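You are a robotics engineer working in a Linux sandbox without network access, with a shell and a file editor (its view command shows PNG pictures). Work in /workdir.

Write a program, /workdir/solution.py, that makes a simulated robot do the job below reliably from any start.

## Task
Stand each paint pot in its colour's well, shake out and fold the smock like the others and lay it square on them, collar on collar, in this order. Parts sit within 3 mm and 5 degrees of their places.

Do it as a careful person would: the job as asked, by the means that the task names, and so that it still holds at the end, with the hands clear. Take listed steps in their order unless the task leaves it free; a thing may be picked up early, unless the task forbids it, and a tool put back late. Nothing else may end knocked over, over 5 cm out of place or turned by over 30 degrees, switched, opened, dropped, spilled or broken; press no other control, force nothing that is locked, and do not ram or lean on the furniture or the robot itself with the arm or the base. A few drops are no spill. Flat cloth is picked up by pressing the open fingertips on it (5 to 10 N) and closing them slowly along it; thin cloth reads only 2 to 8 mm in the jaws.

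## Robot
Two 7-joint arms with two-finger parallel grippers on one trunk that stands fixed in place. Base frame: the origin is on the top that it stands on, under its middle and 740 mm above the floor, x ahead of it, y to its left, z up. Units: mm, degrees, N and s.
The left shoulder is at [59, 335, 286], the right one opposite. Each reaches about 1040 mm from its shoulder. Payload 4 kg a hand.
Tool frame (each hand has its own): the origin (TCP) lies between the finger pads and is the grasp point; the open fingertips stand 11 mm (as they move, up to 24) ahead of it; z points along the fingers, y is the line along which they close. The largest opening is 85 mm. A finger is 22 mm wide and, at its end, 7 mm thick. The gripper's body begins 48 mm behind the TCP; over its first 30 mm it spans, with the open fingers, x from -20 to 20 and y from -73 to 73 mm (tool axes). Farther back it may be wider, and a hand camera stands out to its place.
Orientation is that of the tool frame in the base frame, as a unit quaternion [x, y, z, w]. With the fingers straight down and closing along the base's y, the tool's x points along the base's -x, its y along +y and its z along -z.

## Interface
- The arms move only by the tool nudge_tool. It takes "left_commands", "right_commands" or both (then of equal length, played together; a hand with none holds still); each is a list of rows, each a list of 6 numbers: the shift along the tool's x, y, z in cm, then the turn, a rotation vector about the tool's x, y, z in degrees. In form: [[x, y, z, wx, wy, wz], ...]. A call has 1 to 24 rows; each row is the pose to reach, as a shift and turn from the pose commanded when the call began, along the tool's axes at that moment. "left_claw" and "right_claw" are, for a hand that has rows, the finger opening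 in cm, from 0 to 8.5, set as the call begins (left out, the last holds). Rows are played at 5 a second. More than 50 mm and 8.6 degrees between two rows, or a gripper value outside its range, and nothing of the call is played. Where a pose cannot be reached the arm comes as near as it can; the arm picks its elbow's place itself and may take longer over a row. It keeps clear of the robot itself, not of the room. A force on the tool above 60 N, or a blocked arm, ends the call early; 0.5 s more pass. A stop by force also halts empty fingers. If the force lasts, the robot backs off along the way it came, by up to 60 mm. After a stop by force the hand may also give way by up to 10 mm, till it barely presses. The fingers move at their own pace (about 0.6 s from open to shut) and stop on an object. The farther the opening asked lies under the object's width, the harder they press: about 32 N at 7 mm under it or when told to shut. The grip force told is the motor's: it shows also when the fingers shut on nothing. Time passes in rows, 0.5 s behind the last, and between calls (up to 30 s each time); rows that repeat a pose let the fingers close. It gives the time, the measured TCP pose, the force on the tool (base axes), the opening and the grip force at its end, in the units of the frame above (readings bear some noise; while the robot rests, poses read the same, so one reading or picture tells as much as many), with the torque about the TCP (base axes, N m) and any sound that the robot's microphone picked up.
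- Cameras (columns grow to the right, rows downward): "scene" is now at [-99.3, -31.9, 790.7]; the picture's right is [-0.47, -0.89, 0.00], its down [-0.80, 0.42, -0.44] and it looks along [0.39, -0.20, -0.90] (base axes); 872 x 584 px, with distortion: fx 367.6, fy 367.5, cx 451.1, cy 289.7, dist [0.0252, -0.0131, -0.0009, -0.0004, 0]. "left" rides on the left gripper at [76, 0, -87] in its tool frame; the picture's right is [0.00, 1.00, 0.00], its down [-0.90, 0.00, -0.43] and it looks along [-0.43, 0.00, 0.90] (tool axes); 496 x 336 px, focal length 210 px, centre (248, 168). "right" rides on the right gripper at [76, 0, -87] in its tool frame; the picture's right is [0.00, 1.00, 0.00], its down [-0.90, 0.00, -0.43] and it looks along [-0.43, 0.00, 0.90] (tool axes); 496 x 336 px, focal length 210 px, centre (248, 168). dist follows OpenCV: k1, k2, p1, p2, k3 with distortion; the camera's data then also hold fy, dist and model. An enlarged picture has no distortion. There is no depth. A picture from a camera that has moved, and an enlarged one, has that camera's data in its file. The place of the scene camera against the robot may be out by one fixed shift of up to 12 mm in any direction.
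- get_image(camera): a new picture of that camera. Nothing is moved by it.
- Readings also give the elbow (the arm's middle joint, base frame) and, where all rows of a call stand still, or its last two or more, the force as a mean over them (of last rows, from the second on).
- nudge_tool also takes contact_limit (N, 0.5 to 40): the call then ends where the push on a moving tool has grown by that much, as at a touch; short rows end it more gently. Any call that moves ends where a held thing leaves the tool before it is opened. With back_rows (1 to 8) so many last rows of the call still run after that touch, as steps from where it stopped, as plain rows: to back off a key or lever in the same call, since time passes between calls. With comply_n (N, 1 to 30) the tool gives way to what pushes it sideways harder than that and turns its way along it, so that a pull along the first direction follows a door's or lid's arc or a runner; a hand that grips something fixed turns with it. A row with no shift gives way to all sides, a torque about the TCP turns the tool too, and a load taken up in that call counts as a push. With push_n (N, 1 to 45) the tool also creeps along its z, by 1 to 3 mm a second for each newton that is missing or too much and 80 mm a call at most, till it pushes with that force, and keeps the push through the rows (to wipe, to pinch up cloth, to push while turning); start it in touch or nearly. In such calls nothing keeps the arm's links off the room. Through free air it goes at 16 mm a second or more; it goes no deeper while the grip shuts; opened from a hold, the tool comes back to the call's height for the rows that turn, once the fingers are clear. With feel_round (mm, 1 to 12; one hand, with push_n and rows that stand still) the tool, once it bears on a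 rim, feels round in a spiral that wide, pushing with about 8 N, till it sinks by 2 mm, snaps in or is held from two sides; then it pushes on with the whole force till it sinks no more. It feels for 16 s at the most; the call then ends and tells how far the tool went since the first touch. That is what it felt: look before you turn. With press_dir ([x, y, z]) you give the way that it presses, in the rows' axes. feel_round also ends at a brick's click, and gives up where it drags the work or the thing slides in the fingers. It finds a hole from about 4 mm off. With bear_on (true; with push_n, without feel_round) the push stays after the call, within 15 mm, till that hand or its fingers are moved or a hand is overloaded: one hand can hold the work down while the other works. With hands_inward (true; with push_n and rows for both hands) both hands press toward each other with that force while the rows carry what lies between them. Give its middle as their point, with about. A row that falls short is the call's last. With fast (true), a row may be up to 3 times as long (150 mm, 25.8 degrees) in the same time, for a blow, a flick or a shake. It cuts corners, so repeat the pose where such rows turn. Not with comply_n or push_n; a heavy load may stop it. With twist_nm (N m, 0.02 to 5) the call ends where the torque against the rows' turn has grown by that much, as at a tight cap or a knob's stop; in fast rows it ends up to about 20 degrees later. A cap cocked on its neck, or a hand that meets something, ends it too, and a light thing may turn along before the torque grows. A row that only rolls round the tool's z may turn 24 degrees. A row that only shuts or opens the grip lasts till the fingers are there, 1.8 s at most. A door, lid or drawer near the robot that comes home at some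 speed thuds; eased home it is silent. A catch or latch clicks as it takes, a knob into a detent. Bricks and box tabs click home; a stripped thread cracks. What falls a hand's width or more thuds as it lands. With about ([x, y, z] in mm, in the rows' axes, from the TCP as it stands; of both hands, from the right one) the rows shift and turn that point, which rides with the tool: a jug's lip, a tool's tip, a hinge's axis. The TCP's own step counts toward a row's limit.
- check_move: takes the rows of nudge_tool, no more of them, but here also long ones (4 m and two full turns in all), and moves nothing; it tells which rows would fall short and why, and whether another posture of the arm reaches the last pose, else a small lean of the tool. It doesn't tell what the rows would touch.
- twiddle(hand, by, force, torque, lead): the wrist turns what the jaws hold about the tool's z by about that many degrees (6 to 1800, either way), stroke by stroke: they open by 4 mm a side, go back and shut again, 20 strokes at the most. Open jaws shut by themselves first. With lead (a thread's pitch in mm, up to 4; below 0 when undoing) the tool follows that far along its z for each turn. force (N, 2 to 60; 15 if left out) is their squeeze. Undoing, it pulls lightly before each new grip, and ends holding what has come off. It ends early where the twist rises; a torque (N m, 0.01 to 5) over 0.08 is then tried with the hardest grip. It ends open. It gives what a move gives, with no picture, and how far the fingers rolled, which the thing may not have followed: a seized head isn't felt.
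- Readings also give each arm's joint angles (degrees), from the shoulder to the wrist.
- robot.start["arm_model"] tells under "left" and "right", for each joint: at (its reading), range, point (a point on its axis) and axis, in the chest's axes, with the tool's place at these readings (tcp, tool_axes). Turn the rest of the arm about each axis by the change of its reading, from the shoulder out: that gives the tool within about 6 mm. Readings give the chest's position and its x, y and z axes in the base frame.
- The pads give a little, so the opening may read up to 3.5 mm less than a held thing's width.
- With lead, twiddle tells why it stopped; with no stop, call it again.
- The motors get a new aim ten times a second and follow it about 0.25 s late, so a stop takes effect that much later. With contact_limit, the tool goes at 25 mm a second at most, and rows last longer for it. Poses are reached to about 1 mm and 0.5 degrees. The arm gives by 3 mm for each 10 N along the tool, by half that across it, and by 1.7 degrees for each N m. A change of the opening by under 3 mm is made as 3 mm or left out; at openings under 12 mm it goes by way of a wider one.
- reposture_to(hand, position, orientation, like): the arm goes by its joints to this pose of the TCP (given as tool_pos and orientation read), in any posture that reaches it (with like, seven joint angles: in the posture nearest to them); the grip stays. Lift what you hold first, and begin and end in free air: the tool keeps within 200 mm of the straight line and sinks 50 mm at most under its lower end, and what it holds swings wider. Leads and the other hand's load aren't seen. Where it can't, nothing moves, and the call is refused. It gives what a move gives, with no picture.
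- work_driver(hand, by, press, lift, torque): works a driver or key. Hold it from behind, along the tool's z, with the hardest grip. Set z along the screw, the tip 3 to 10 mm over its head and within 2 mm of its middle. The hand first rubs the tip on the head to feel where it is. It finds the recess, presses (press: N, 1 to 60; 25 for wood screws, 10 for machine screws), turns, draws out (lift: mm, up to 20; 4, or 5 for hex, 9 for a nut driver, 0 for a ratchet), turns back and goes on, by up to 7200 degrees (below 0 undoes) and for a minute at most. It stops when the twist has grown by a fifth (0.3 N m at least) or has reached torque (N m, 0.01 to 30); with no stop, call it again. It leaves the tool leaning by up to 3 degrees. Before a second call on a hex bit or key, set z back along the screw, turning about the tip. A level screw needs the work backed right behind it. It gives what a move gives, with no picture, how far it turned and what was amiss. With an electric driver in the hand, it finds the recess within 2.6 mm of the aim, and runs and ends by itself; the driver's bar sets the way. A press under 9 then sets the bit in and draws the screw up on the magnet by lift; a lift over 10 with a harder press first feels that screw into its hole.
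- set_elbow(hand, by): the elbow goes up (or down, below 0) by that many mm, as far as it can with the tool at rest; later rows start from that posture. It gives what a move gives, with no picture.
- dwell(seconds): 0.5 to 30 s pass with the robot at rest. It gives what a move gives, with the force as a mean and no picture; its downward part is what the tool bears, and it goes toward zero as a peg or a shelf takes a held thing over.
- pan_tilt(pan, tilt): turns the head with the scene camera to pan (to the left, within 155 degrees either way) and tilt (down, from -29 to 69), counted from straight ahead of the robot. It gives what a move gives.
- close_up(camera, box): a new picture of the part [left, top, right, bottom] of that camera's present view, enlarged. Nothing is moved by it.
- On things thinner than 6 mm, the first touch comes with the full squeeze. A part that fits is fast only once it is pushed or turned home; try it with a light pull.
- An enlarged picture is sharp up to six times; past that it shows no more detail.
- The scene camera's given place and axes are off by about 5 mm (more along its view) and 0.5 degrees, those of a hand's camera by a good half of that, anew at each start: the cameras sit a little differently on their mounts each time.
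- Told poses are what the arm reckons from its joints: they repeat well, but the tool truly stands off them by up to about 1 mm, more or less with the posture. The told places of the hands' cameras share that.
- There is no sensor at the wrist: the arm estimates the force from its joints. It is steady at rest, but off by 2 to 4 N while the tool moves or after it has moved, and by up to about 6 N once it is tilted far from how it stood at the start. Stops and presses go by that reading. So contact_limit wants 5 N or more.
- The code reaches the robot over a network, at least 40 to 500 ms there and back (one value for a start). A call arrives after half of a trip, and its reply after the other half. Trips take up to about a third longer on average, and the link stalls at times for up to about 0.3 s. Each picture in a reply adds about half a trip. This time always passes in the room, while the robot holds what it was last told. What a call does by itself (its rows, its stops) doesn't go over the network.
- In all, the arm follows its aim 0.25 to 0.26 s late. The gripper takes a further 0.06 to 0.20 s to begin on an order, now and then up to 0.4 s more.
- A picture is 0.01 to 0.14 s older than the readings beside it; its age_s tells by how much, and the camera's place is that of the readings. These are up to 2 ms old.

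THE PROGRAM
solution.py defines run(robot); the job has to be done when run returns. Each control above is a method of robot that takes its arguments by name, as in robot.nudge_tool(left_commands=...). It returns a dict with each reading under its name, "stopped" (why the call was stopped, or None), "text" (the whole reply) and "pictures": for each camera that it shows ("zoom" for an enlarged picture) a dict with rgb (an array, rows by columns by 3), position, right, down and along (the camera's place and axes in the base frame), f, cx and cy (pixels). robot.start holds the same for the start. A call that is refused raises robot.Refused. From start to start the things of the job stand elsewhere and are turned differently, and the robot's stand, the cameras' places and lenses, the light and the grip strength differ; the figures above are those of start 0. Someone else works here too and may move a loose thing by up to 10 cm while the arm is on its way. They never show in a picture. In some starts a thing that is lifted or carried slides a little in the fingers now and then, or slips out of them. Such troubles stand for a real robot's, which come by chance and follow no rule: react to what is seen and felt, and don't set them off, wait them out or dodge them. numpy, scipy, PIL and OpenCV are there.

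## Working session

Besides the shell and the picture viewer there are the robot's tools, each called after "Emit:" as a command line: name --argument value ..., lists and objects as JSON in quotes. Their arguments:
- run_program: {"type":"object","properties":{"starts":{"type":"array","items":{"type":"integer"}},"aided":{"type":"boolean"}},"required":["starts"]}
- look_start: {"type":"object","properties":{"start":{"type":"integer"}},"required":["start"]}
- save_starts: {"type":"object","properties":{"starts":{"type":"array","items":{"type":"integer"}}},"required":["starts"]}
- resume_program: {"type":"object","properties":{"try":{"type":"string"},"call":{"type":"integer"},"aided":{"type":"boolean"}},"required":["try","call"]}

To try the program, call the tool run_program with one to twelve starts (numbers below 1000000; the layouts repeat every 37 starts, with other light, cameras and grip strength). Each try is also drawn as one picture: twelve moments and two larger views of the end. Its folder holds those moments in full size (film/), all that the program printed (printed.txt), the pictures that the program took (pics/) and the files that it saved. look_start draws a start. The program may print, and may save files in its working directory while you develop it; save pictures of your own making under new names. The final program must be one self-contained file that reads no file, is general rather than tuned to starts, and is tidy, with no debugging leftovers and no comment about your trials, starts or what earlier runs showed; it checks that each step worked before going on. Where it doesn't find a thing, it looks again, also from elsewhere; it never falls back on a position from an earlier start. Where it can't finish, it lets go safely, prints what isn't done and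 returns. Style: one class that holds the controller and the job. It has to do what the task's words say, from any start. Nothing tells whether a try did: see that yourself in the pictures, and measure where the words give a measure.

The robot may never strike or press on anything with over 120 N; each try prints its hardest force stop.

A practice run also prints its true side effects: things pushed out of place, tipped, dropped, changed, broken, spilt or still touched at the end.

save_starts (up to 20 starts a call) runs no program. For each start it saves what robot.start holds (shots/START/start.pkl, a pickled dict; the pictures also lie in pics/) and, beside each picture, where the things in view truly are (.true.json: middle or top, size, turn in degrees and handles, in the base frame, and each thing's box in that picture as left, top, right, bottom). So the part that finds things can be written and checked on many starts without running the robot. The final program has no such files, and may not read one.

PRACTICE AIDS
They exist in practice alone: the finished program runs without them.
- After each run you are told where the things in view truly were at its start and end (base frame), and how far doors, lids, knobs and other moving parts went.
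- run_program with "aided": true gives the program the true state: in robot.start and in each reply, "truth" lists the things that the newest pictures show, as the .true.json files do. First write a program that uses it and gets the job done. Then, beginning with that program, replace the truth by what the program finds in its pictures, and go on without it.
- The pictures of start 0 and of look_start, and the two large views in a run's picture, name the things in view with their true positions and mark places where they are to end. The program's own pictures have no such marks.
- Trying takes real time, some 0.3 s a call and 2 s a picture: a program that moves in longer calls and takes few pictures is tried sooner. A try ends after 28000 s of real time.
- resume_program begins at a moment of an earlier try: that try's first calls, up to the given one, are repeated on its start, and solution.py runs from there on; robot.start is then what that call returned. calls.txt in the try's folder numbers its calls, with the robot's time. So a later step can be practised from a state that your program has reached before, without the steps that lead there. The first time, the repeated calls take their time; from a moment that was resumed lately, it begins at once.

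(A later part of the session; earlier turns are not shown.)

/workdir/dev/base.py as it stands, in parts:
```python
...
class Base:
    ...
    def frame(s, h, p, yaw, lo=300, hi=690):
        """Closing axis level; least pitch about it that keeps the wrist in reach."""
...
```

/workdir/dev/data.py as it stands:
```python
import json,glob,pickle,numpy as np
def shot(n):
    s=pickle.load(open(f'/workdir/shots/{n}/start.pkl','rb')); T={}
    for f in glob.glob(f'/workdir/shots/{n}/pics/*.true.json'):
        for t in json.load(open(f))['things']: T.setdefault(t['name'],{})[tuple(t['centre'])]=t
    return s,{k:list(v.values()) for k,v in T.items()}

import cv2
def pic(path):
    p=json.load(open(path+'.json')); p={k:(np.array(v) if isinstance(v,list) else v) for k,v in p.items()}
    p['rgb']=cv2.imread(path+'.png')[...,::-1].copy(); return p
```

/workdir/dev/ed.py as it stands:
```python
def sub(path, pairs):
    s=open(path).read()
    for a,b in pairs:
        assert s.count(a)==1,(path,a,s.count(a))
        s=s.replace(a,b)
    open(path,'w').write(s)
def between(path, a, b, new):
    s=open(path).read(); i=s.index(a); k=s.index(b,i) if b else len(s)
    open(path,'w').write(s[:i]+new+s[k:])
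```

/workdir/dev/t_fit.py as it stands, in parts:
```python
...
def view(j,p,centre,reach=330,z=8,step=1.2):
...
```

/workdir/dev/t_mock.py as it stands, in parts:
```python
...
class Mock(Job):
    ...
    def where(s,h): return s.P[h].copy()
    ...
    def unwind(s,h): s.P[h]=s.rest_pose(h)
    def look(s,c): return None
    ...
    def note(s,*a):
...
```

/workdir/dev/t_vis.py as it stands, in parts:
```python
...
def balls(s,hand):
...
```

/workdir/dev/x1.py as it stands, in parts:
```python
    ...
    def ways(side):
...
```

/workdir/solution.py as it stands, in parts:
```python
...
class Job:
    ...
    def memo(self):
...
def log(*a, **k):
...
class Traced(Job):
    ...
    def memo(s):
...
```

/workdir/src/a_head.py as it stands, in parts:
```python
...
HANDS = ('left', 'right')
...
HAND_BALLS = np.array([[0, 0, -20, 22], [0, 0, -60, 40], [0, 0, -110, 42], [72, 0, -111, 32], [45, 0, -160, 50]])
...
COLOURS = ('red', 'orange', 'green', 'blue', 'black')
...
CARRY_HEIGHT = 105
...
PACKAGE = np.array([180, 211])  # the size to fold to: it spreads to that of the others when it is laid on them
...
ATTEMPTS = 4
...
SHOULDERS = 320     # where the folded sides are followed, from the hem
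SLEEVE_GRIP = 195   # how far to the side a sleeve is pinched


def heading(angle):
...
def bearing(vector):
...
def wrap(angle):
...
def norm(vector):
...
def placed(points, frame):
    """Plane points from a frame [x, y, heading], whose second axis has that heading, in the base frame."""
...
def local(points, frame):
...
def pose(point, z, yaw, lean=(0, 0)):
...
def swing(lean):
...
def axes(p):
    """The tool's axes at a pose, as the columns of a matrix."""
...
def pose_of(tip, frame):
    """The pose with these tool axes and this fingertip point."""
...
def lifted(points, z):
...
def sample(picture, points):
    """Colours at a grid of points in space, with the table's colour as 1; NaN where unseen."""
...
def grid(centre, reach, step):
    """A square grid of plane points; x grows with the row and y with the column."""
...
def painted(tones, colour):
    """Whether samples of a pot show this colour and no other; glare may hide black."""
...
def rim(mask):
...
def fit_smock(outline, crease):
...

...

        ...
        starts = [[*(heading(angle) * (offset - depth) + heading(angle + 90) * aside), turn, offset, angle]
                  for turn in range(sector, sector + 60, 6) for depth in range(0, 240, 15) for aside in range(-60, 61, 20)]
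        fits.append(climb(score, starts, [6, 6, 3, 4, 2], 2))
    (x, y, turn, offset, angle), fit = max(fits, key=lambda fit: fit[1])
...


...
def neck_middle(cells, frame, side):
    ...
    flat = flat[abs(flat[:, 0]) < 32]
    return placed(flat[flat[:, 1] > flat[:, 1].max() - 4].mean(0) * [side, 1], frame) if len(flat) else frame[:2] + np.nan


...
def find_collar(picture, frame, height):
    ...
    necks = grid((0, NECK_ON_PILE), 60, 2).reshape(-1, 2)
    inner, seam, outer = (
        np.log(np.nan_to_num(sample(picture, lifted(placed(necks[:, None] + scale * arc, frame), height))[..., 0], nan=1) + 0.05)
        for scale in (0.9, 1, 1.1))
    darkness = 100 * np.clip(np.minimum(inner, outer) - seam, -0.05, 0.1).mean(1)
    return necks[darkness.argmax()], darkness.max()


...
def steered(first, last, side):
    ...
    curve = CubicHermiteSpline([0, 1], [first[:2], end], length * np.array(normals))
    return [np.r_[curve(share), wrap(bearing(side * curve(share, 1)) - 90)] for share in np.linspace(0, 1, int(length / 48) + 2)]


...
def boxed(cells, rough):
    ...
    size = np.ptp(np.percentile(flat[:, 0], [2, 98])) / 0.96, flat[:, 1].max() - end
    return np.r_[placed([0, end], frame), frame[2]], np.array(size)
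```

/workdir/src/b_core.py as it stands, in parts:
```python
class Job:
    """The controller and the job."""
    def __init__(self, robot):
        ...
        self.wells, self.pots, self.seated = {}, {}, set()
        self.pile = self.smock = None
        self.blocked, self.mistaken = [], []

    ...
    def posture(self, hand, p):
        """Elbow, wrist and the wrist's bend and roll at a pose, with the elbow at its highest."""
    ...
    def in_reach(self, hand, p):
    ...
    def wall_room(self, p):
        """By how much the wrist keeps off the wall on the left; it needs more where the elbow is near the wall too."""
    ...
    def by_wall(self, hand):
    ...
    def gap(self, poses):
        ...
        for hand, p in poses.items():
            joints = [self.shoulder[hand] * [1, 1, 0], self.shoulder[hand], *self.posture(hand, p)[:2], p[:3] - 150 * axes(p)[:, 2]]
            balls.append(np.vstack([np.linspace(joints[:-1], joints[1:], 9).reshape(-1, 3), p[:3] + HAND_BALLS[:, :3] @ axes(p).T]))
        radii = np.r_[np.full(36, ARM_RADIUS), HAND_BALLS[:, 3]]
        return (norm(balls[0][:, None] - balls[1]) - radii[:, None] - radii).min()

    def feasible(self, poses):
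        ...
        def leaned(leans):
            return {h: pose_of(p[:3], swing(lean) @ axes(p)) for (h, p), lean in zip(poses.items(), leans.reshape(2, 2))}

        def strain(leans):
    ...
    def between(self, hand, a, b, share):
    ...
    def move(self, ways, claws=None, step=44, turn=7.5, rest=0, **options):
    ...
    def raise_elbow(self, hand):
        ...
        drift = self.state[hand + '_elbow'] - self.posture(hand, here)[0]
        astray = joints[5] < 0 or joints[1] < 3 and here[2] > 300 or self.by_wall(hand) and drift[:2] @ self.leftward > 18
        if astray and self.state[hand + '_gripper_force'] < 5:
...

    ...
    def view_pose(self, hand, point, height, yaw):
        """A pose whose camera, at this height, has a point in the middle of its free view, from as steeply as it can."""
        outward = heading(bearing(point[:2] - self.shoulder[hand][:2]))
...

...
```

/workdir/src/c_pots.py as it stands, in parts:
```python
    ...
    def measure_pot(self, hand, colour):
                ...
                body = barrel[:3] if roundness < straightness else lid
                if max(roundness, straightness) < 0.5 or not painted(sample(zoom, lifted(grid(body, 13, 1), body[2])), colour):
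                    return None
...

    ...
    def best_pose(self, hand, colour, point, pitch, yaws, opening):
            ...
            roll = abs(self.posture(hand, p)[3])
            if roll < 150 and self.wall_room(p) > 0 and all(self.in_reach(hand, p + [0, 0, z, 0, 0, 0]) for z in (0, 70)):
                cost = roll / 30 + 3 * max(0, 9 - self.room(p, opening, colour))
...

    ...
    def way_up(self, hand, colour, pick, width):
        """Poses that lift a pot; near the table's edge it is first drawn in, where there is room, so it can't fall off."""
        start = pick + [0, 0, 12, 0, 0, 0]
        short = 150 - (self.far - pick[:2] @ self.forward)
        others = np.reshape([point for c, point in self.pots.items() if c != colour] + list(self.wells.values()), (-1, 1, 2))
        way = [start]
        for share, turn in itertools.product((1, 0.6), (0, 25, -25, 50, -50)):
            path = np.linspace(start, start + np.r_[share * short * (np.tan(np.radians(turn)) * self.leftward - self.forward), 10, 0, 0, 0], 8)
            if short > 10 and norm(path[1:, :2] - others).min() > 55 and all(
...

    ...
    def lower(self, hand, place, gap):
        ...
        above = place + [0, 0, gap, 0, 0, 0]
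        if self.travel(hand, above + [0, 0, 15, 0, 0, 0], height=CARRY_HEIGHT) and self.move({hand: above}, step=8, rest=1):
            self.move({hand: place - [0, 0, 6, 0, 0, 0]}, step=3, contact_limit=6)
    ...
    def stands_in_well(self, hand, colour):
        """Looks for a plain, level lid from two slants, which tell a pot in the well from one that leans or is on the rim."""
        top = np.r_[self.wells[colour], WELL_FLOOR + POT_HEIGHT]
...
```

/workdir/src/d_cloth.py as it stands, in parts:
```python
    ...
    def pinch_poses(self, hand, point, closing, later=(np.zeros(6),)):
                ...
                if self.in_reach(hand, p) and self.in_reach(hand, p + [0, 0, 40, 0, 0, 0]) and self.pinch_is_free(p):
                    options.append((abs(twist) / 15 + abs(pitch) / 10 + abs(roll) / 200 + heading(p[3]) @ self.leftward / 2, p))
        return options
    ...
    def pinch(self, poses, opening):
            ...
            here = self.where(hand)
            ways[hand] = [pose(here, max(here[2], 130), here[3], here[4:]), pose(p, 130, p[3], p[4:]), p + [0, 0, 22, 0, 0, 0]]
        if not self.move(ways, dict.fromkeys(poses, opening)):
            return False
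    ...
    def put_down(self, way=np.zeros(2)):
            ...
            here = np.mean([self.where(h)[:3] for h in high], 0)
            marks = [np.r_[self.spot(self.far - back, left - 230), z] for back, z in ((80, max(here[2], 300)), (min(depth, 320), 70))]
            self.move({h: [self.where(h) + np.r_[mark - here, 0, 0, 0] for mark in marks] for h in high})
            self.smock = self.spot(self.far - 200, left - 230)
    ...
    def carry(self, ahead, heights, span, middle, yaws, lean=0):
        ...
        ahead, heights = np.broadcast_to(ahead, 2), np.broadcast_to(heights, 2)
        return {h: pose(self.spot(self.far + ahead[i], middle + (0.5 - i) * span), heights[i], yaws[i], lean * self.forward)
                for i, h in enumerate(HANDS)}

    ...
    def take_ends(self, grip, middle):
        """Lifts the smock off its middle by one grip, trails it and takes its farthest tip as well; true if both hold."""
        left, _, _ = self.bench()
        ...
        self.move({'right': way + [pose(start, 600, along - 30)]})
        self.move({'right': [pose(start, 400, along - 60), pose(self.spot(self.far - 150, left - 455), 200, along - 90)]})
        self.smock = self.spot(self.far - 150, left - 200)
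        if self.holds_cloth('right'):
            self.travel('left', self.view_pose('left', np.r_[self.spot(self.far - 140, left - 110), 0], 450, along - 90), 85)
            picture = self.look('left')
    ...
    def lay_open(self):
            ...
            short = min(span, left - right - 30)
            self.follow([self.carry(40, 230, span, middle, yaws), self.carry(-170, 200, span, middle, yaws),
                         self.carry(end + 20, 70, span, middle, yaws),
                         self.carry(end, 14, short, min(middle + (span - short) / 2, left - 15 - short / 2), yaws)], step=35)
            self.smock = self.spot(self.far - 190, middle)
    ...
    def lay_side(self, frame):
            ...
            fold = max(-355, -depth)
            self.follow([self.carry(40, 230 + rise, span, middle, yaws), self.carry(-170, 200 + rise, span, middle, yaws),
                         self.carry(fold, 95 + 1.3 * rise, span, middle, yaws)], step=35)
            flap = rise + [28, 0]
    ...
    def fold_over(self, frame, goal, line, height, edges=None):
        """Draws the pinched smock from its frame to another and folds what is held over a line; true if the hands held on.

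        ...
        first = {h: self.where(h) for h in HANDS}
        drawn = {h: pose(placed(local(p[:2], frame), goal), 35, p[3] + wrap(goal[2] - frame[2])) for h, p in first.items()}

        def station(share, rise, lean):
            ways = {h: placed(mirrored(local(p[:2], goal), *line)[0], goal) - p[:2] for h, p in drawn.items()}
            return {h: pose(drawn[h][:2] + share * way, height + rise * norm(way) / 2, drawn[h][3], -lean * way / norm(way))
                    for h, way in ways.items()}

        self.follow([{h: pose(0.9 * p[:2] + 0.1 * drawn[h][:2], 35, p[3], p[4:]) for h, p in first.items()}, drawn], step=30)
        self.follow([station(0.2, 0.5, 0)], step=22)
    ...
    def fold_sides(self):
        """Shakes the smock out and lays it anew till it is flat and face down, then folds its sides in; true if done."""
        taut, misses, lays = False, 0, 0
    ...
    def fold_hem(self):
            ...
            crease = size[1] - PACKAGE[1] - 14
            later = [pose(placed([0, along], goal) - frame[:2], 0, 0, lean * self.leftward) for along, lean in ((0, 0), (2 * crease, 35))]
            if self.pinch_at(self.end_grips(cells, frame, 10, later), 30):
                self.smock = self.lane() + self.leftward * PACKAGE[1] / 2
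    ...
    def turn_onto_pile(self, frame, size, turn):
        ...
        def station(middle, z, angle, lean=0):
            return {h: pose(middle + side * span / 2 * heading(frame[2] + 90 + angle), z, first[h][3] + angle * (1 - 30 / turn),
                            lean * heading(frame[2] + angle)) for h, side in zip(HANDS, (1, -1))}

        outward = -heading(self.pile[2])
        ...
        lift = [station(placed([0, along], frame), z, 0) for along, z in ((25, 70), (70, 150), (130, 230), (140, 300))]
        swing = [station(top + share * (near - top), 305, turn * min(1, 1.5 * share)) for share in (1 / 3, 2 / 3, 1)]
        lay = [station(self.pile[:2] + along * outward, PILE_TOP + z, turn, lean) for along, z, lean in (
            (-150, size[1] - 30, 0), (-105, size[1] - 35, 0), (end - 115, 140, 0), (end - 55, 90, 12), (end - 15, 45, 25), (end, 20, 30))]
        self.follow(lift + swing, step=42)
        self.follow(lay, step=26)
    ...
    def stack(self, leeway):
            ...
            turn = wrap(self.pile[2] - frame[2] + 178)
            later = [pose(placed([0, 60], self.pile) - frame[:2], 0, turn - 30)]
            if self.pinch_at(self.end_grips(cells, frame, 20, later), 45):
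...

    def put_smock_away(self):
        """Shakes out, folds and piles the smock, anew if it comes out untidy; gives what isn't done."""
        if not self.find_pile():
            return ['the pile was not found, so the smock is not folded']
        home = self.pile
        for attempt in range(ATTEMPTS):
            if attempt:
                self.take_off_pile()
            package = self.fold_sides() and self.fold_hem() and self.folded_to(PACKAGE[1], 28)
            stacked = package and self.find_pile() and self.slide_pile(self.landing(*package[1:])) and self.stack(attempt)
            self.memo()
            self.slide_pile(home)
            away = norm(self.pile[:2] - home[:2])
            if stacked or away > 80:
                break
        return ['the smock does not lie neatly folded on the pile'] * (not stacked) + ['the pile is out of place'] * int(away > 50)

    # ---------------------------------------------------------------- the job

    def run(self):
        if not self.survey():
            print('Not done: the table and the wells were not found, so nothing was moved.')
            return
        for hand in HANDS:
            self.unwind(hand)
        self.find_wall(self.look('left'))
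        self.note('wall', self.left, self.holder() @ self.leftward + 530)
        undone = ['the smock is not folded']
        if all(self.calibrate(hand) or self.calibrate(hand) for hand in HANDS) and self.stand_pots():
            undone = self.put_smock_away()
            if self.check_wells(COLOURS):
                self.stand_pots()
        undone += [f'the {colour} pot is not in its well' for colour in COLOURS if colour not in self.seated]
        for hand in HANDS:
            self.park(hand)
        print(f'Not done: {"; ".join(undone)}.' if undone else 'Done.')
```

```bash
cd /workdir && cp -r src src_bak9 && python - <<'E'
import sys; sys.path.insert(0,'dev')
from ed import sub, between
sub('src/a_head.py',[
("""                  for turn in range(sector, sector + 60, 6) for depth in range(0, 240, 15) for aside in range(-60, 61, 20)]""",
 """                  for turn in range(sector, sector + 60, 6) for depth in range(0, 240, 15)
                  for aside in range(-60, 61, 20)]"""),
("""    return placed(flat[flat[:, 1] > flat[:, 1].max() - 4].mean(0) * [side, 1], frame) if len(flat) else frame[:2] + np.nan""",
 """    if not len(flat):
        return np.full(2, np.nan)
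    return placed(flat[flat[:, 1] > flat[:, 1].max() - 4].mean(0) * [side, 1], frame)"""),
("""    inner, seam, outer = (
        np.log(np.nan_to_num(sample(picture, lifted(placed(necks[:, None] + scale * arc, frame), height))[..., 0], nan=1) + 0.05)
        for scale in (0.9, 1, 1.1))
""",
 """    arcs = (sample(picture, lifted(placed(necks[:, None] + scale * arc, frame), height)) for scale in (0.9, 1, 1.1))
    inner, seam, outer = (np.log(np.nan_to_num(tones[..., 0], nan=1) + 0.05) for tones in arcs)
"""),
("""    return [np.r_[curve(share), wrap(bearing(side * curve(share, 1)) - 90)] for share in np.linspace(0, 1, int(length / 48) + 2)]""",
 """    return [np.r_[curve(share), wrap(bearing(side * curve(share, 1)) - 90)]
            for share in np.linspace(0, 1, int(length / 48) + 2)]"""),
("""    return np.r_[placed([0, end], frame), frame[2]], np.array(size)
""","""    return np.r_[placed([0, end], frame), frame[2]], np.array(size)

"""),
])
sub('src/b_core.py',[
("""            joints = [self.shoulder[hand] * [1, 1, 0], self.shoulder[hand], *self.posture(hand, p)[:2], p[:3] - 150 * axes(p)[:, 2]]
            balls.append(np.vstack([np.linspace(joints[:-1], joints[1:], 9).reshape(-1, 3), p[:3] + HAND_BALLS[:, :3] @ axes(p).T]))
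""",
 """            shoulder = self.shoulder[hand]
            joints = [shoulder * [1, 1, 0], shoulder, *self.posture(hand, p)[:2], p[:3] - 150 * axes(p)[:, 2]]
            arm = np.linspace(joints[:-1], joints[1:], 9).reshape(-1, 3)
            balls.append(np.vstack([arm, p[:3] + HAND_BALLS[:, :3] @ axes(p).T]))
"""),
("""            return {h: pose_of(p[:3], swing(lean) @ axes(p)) for (h, p), lean in zip(poses.items(), leans.reshape(2, 2))}""",
 """            return {h: pose_of(p[:3], swing(lean) @ axes(p))
                    for (h, p), lean in zip(poses.items(), leans.reshape(2, 2))}"""),
("""        astray = joints[5] < 0 or joints[1] < 3 and here[2] > 300 or self.by_wall(hand) and drift[:2] @ self.leftward > 18""",
 """        astray = (joints[5] < 0 or joints[1] < 3 and here[2] > 300
                  or self.by_wall(hand) and drift[:2] @ self.leftward > 18)"""),
('''"""A pose whose camera, at this height, has a point in the middle of its free view, from as steeply as it can."""''',
 '''"""The steepest pose whose camera, at this height, has a point in the middle of its free view."""'''),
])
sub('src/c_pots.py',[
("""                if max(roundness, straightness) < 0.5 or not painted(sample(zoom, lifted(grid(body, 13, 1), body[2])), colour):""",
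 """                tones = sample(zoom, lifted(grid(body, 13, 1), body[2]))
                if max(roundness, straightness) < 0.5 or not painted(tones, colour):"""),
("""            if roll < 150 and self.wall_room(p) > 0 and all(self.in_reach(hand, p + [0, 0, z, 0, 0, 0]) for z in (0, 70)):""",
 """            if (roll < 150 and self.wall_room(p) > 0
                    and all(self.in_reach(hand, p + [0, 0, z, 0, 0, 0]) for z in (0, 70))):"""),
('''"""Poses that lift a pot; near the table's edge it is first drawn in, where there is room, so it can't fall off."""''',
 '''"""Poses that lift a pot; near the table's edge it is first drawn in, so that it can't fall off."""'''),
("""        others = np.reshape([point for c, point in self.pots.items() if c != colour] + list(self.wells.values()), (-1, 1, 2))""",
 """        others = np.reshape([p for c, p in self.pots.items() if c != colour] + list(self.wells.values()), (-1, 1, 2))"""),
("""            path = np.linspace(start, start + np.r_[share * short * (np.tan(np.radians(turn)) * self.leftward - self.forward), 10, 0, 0, 0], 8)""",
 """            inward = np.tan(np.radians(turn)) * self.leftward - self.forward
            path = np.linspace(start, start + np.r_[share * short * inward, 10, 0, 0, 0], 8)"""),
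("""        if self.travel(hand, above + [0, 0, 15, 0, 0, 0], height=CARRY_HEIGHT) and self.move({hand: above}, step=8, rest=1):""",
 """        if (self.travel(hand, above + [0, 0, 15, 0, 0, 0], height=CARRY_HEIGHT)
                and self.move({hand: above}, step=8, rest=1)):"""),
('''"""Looks for a plain, level lid from two slants, which tell a pot in the well from one that leans or is on the rim."""''',
 '''"""Whether two slanted views show a plain, level lid at the height of a pot that is down in its well."""'''),
])
sub('src/d_cloth.py',[
("""                    options.append((abs(twist) / 15 + abs(pitch) / 10 + abs(roll) / 200 + heading(p[3]) @ self.leftward / 2, p))""",
 """                    cost = abs(twist) / 15 + abs(pitch) / 10 + abs(roll) / 200 + heading(p[3]) @ self.leftward / 2
                    options.append((cost, p))"""),
("""            ways[hand] = [pose(here, max(here[2], 130), here[3], here[4:]), pose(p, 130, p[3], p[4:]), p + [0, 0, 22, 0, 0, 0]]""",
 """            ways[hand] = [pose(here, max(here[2], 130), here[3], here[4:]), pose(p, 130, p[3], p[4:]),
                          p + [0, 0, 22, 0, 0, 0]]"""),
("""            marks = [np.r_[self.spot(self.far - back, left - 230), z] for back, z in ((80, max(here[2], 300)), (min(depth, 320), 70))]""",
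 """            marks = [np.r_[self.spot(self.far - back, left - 230), z]
                     for back, z in ((80, max(here[2], 300)), (min(depth, 320), 70))]"""),
("""        return {h: pose(self.spot(self.far + ahead[i], middle + (0.5 - i) * span), heights[i], yaws[i], lean * self.forward)
                for i, h in enumerate(HANDS)}""",
 """        points = [self.spot(self.far + ahead[i], middle + (0.5 - i) * span) for i in range(2)]
        return {h: pose(points[i], heights[i], yaws[i], lean * self.forward) for i, h in enumerate(HANDS)}"""),
('''"""Lifts the smock off its middle by one grip, trails it and takes its farthest tip as well; true if both hold."""''',
 '''"""Lifts the smock over its middle by one grip, trails it and takes its farthest tip too; true if both hold."""'''),
("""        self.move({'right': [pose(start, 400, along - 60), pose(self.spot(self.far - 150, left - 455), 200, along - 90)]})""",
 """        self.move({'right': [pose(start, 400, along - 60),
                             pose(self.spot(self.far - 150, left - 455), 200, along - 90)]})"""),
("""            self.travel('left', self.view_pose('left', np.r_[self.spot(self.far - 140, left - 110), 0], 450, along - 90), 85)""",
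 """            tail = np.r_[self.spot(self.far - 140, left - 110), 0]
            self.travel('left', self.view_pose('left', tail, 450, along - 90), 85)"""),
("""            self.follow([self.carry(40, 230, span, middle, yaws), self.carry(-170, 200, span, middle, yaws),
                         self.carry(end + 20, 70, span, middle, yaws),
                         self.carry(end, 14, short, min(middle + (span - short) / 2, left - 15 - short / 2), yaws)], step=35)""",
 """            last = min(middle + (span - short) / 2, left - 15 - short / 2)
            self.follow([self.carry(40, 230, span, middle, yaws), self.carry(-170, 200, span, middle, yaws),
                         self.carry(end + 20, 70, span, middle, yaws), self.carry(end, 14, short, last, yaws)], step=35)"""),
("""            self.follow([self.carry(40, 230 + rise, span, middle, yaws), self.carry(-170, 200 + rise, span, middle, yaws),""",
 """            self.follow([self.carry(40, 230 + rise, span, middle, yaws),
                         self.carry(-170, 200 + rise, span, middle, yaws),"""),
('''"""Draws the pinched smock from its frame to another and folds what is held over a line; true if the hands held on.''',
 '''"""Draws the pinched smock from its frame to another and folds it over a line; true if the hands held on.'''),
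("""        drawn = {h: pose(placed(local(p[:2], frame), goal), 35, p[3] + wrap(goal[2] - frame[2])) for h, p in first.items()}""",
 """        drawn = {h: pose(placed(local(p[:2], frame), goal), 35, p[3] + wrap(goal[2] - frame[2]))
                 for h, p in first.items()}
        raised = {h: pose(0.9 * p[:2] + 0.1 * drawn[h][:2], 35, p[3], p[4:]) for h, p in first.items()}"""),
("""            return {h: pose(drawn[h][:2] + share * way, height + rise * norm(way) / 2, drawn[h][3], -lean * way / norm(way))
                    for h, way in ways.items()}""",
 """            return {h: pose(drawn[h][:2] + share * way, height + rise * norm(way) / 2, drawn[h][3],
                            -lean * way / norm(way)) for h, way in ways.items()}"""),
("""        self.follow([{h: pose(0.9 * p[:2] + 0.1 * drawn[h][:2], 35, p[3], p[4:]) for h, p in first.items()}, drawn], step=30)""",
 """        self.follow([raised, drawn], step=30)"""),
('''"""Shakes the smock out and lays it anew till it is flat and face down, then folds its sides in; true if done."""''',
 '''"""Shakes the smock out till it lies flat and face down, and folds its sides in; true if done."""'''),
("""            later = [pose(placed([0, along], goal) - frame[:2], 0, 0, lean * self.leftward) for along, lean in ((0, 0), (2 * crease, 35))]""",
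 """            later = [pose(placed([0, along], goal) - frame[:2], 0, 0, lean * self.leftward)
                     for along, lean in ((0, 0), (2 * crease, 35))]"""),
("""            return {h: pose(middle + side * span / 2 * heading(frame[2] + 90 + angle), z, first[h][3] + angle * (1 - 30 / turn),
                            lean * heading(frame[2] + angle)) for h, side in zip(HANDS, (1, -1))}""",
 """            return {h: pose(middle + side * span / 2 * heading(frame[2] + 90 + angle), z,
                            first[h][3] + angle * (1 - WRIST_LAG / turn), lean * heading(frame[2] + angle))
                    for h, side in zip(HANDS, (1, -1))}"""),
("0, turn - 30)]","0, turn - WRIST_LAG)]"),
("""        swing = [station(top + share""","""        over = [station(top + share"""),
("self.follow(lift + swing, step=42)","self.follow(lift + over, step=42)"),
("""            (-150, size[1] - 30, 0), (-105, size[1] - 35, 0), (end - 115, 140, 0), (end - 55, 90, 12), (end - 15, 45, 25), (end, 20, 30))]""",
 """            (-150, size[1] - 30, 0), (-105, size[1] - 35, 0), (end - 115, 140, 0),
            (end - 55, 90, 12), (end - 15, 45, 25), (end, 20, 30))]"""),
])
sub('src/a_head.py',[("""SLEEVE_GRIP = 195   # how far to the side a sleeve is pinched
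""","""SLEEVE_GRIP = 195   # how far to the side a sleeve is pinched
WRIST_LAG = 30      # the hands turn less than the folded smock by this much, which keeps the wrists in range
""")])
between('src/d_cloth.py','    def put_smock_away(self):',None,'''    def put_smock_away(self):
        """Shakes out, folds and piles the smock, anew if it comes out untidy.

        The pile is slid to where both hands reach it, and back to its place afterward.
        """
        if not self.find_pile():
            return
        self.pile_home = self.pile
        for attempt in range(ATTEMPTS):
            if attempt:
                self.take_off_pile()
            package = self.fold_sides() and self.fold_hem() and self.folded_to(PACKAGE[1], 28)
            if package and self.find_pile() and self.slide_pile(self.landing(*package[1:])):
                self.stacked = self.stack(attempt)
            self.memo()
            self.slide_pile(self.pile_home)
            if self.stacked or norm(self.pile[:2] - self.pile_home[:2]) > 80:
                break

    # ---------------------------------------------------------------- the job

    def work(self):
        """Takes the steps in their order, each only if the one before it has worked."""
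        if not self.survey():
            print('The table and the wells were not found.')
            return
        for hand in HANDS:
            self.unwind(hand)
        self.find_wall(self.look('left'))
        self.note('wall', self.left, self.holder() @ self.leftward + 530)
        if all(self.calibrate(hand) or self.calibrate(hand) for hand in HANDS) and self.stand_pots():
            self.put_smock_away()
            if self.check_wells(COLOURS):
                self.stand_pots()
        for hand in HANDS:
            self.park(hand)

    def give_up(self):
        """Sets down whatever the hands still hold and lets it go."""
        if self.pile is not None:
            self.put_down()
        for hand in HANDS:
            if self.holds_pot(hand) and self.state[hand + '_gripper_force'] > 5:
                here = self.where(hand)
                self.move({hand: pose(here, 10, here[3], here[4:])}, step=5, contact_limit=6)
                self.let_go(hand, 60)

    def undone(self):
        """What is left of the job, in words."""
        left = [f'the {colour} pot is not in its well' for colour in COLOURS if colour not in self.seated]
        if not self.stacked:
            left.append('the smock does not lie neatly folded on the pile')
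        if self.pile_home is not None and norm(self.pile[:2] - self.pile_home[:2]) > 50:
            left.append('the pile is out of place')
        return left

    def run(self):
        try:
            self.work()
        except (self.robot.Refused, ValueError, IndexError, cv2.error) as error:
            print(f'Stopped early: {error}')
            self.give_up()
        print(f'Not done: {"; ".join(self.undone())}.' if self.undone() else 'Done.')
''')
sub('src/b_core.py',[("""        self.pile = self.smock = None
""","""        self.pile = self.pile_home = self.smock = None
        self.stacked = False
""")])
E
cat > dev/final.py <<'E'
import glob, re
src=''.join(open(f).read() for f in sorted(glob.glob('/workdir/src/*.py')) if 'z_note' not in f)
src=''.join(l for l in src.splitlines(True) if not re.match(r'\s*self\.(note|keep|memo)\(', l))
src=src.rstrip('\n')+'\n\n\ndef run(robot):\n    Job(robot).run()\n'
open('/workdir/solution.py','w').write(src)
E
python dev/final.py && python dev/build.py && python dev/lint.py solution.py; awk 'length>120 {print NR": "$0}' solution.py; grep -n "note\|keep(\|memo\|open(\|pickle\|truth" solution.py; wc -l solution.py; grep -n -B3 -A3 "^class Job" solution.py; cd dev && sed -n 1,80p t_mock.py
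```

```text
unused globals {'run'}
missing attrs set()
unused methods {'run', '__init__'}
long lines []
1335:    def lay_open(self):
1468:                    self.lay_open()
1593:                self.lay_open()
1660 solution.py
391-    return np.r_[placed([0, end], frame), frame[2]], np.array(size)
392-
393-
394:class Job:
395-    """The controller and the job."""
396-
397-    def __init__(self, robot):
"""plays the last stage on a robot that just follows, and reports gaps, rolls and leans"""
import sys,pickle,glob
sys.path.insert(0,'/workdir/dev')
from job import *
from data import shot
np.set_printoptions(precision=0,suppress=True,linewidth=220)
class Mock(Job):
    def __init__(s,n):
        st,T=shot(n)
        class R: start=st
        Job.__init__(s,R)
        pb=T['pots board'][0]; a=pb['yaw']-90; s.forward=heading(a); s.leftward=across(s.forward); PB=np.array(pb['centre'][:2])
        s.far=PB@s.forward+209; s.left=PB@s.leftward+514
        s.wells={c:PB+s.spot(u,v) for c,(u,v) in zip(COLOURS,[(-112,-58),(-52,58),(-112,58),(-112,0),(-52,-58)])}; s.seated=set(COLOURS)
        top=[t for t in T.get('folded smock',[]) if t['centre'][2]>30]
        s.pile=np.r_[top[0]['centre'][:2],wrap(top[0]['yaw']+90)] if top else None
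        s.P={h:s.rest_pose(h) for h in HANDS}; s.state={h+'_wrist_force':[0,0,7] for h in HANDS}; s.V=V
    def where(s,h): return s.P[h].copy()
    def width(s,h): return 3
    def grip(s,*a,**k): pass
    def raise_elbow(s,h): pass
    def unwind(s,h): s.P[h]=s.rest_pose(h)
    def look(s,c): return None
    def trailed(s,f,e): return f
    def find_pile(s): s.overlook(s.pile[:2],-90); print('    pile',s.pile); return True
    def lies_square(s,l): s.overlook(s.pile[:2],-90); return True
    def folded_to(s,length,height):
        a=bearing(s.forward)
        frame=np.r_[s.lane()+211*s.leftward,a-90] if length<300 else np.r_[s.spot(s.far-118,s.holder()@s.leftward-130),a-90]
        cells=placed((grid((0,0),1,1/40).reshape(-1,2)+[0,1])*[90,length/2]*([.87,1] if length>300 else 1),frame); s.overlook(cells.mean(0))
        return cells,frame,np.array([180,length])
    def note(s,*a):
        if s.V: print('   ',*a)
    def play(s,paths,claws=None,**o):
        g=[];R={h:[] for h in paths};S={h:[] for h in paths}
        for i in range(len(next(iter(paths.values())))):
            for h in paths: s.P[h]=paths[h][i]; R[h].append(s.posture(h,s.P[h])[3]); S[h].append(s.slack(h,s.P[h]).min())
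            g.append(s.gap(s.P))
        bad=min(g)<35 or any(min(S[h])<-8 or max(map(abs,R[h]))>165 for h in paths)
        if s.V or bad: print('  !' if bad else '   ','n',len(g),'gap',round(min(g)),*[f'{h[0]} {s.P[h]} roll {min(R[h]):.0f}..{max(R[h]):.0f} slack {min(S[h]):.0f}' for h in paths])
V=len(sys.argv)>2
for st in (range(37) if sys.argv[1]=='all' else sys.argv[1].split(',')):
    j=Mock(st)
    if j.pile is None: continue
    print('start',st,'holder',j.holder(),'pile',j.pile)
    j.check_wells=None
    ok=j.fold_hem(); home=j.pile
    pack=j.folded_to(211,28); j.find_pile(); ok=[ok,j.slide_pile(j.landing(*pack[1:])), j.stack(0), j.slide_pile(home)]
    if not all(ok) or norm(j.pile[:2]-home[:2])>10: print('   FAIL',ok,j.pile-home)
```

```bash
cd /workdir && (cd dev && python t_mock.py 0,6,9,22 v > /tmp/new.txt 2>&1); cp dev/job.py /tmp/job_new.py; cat src_bak9/*.py > dev/job.py; (cd dev && python t_mock.py 0,6,9,22 v > /tmp/old.txt 2>&1); cp /tmp/job_new.py dev/job.py; cmp /tmp/old.txt /tmp/new.txt && echo same; tail -5 /tmp/new.txt; diff <(cat src_bak9/*.py) <(cat src/*.py) | grep -c '^[<>]'; grep -n "#" solution.py
```

```text
same
    n 4 gap 381 r [ 340. -214.   -9.   90.    0.   -8.] roll 60..60 slack 58
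    n 28 gap 398 r [ 313. -628.   -9.   84.   -1.   -8.] roll 62..128 slack 23
    n 6 gap 564 r [ 316. -598.  170.   84.   -1.   -8.] roll 124..126 slack 85
    n 25 gap 564 r [ 300. -722.  443.  -90.    0.   -5.] roll -33..124 slack 25
    pile [ 300. -748.  174.]
166
18:# The robot
23:CLEAR_ROWS = 0.57   # share of a hand camera's rows that the fingers never cover
25:# The pots and their holder
30:PAD_HEIGHT = 39     # where the pads grip a standing pot, over its foot
33:# The smocks. Points on one are given from the middle of its hem: to the side, then toward the collar.
36:PACKAGE = np.array([180, 211])  # the size to fold to: it spreads to that of the others when it is laid on them
37:HEM_WIDTH = 158     # the hem is folded narrower, so that it stays hidden under the top layer
40:SHOULDERS = 320     # where the folded sides are followed, from the hem
41:SLEEVE_GRIP = 195   # how far to the side a sleeve is pinched
42:WRIST_LAG = 30      # the hands turn less than the folded smock by this much, which keeps the wrists in range
415:    # ---------------------------------------------------------------- arms
612:    # ---------------------------------------------------------------- cameras
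669:    # ---------------------------------------------------------------- the table
703:    # ---------------------------------------------------------------- finding pots and wells
842:    # ---------------------------------------------------------------- moving pots
1102:    # ---------------------------------------------------------------- finding the smocks
1136:                    # The thin neck hardly shows, so the middle is measured from the fold.
1192:    # ---------------------------------------------------------------- handling cloth
1281:    # ---------------------------------------------------------------- shaking out
1388:    # ---------------------------------------------------------------- folding
1462:                # A sleeve's tip is wanted. While none shows, the other tips are taken by turns, which lets it fall out.
1506:    # ---------------------------------------------------------------- piling
1614:    # ---------------------------------------------------------------- the job
```

```bash
cd /workdir && ls runs | tail -30; ls runs/047_start118 | head -60; cat runs/047_start118/printed.txt; head -5 runs/047_start118/calls.txt; ls runs/047_start118/pics | tail -8; df -h /workdir | tail -1
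```

```text
045_start61
045_start68
045_start70
045_start72
045_start73
046_start102
046_start105
046_start107
046_start108
046_start109
046_start75
046_start80
046_start82
046_start83
046_start92
046_start94
046_start96
047_start113
047_start114
047_start116
047_start118
047_start121
047_start122
047_start123
047_start124
047_start125
047_start126
047_start127
047_start133
048_start118
151_pile.pkl
154_smock.pkl
167_tail.pkl
186_smock.pkl
206_smock.pkl
225_smock.pkl
240_smock.pkl
251_trail.pkl
258_smock.pkl
260_pile.pkl
268_pile.pkl
270_smock.pkl
284_final.pkl
296_pile.pkl
calls.txt
film
film.png
log.txt
memo_155.pkl
memo_187.pkl
memo_207.pkl
memo_226.pkl
memo_241.pkl
memo_271.pkl
memo_285.pkl
pics
printed.txt
solution.py
Done.
1 0.1 s get_image
2 8.1 s reposture_to
3 15.8 s reposture_to
4 15.9 s get_image
5 20.1 s nudge_tool
370_right.json
370_right.png
371_zoom.json
371_zoom.png
373_right.json
373_right.png
374_zoom.json
374_zoom.png
/dev/vda        252G  5.9G   76G   8% /
```

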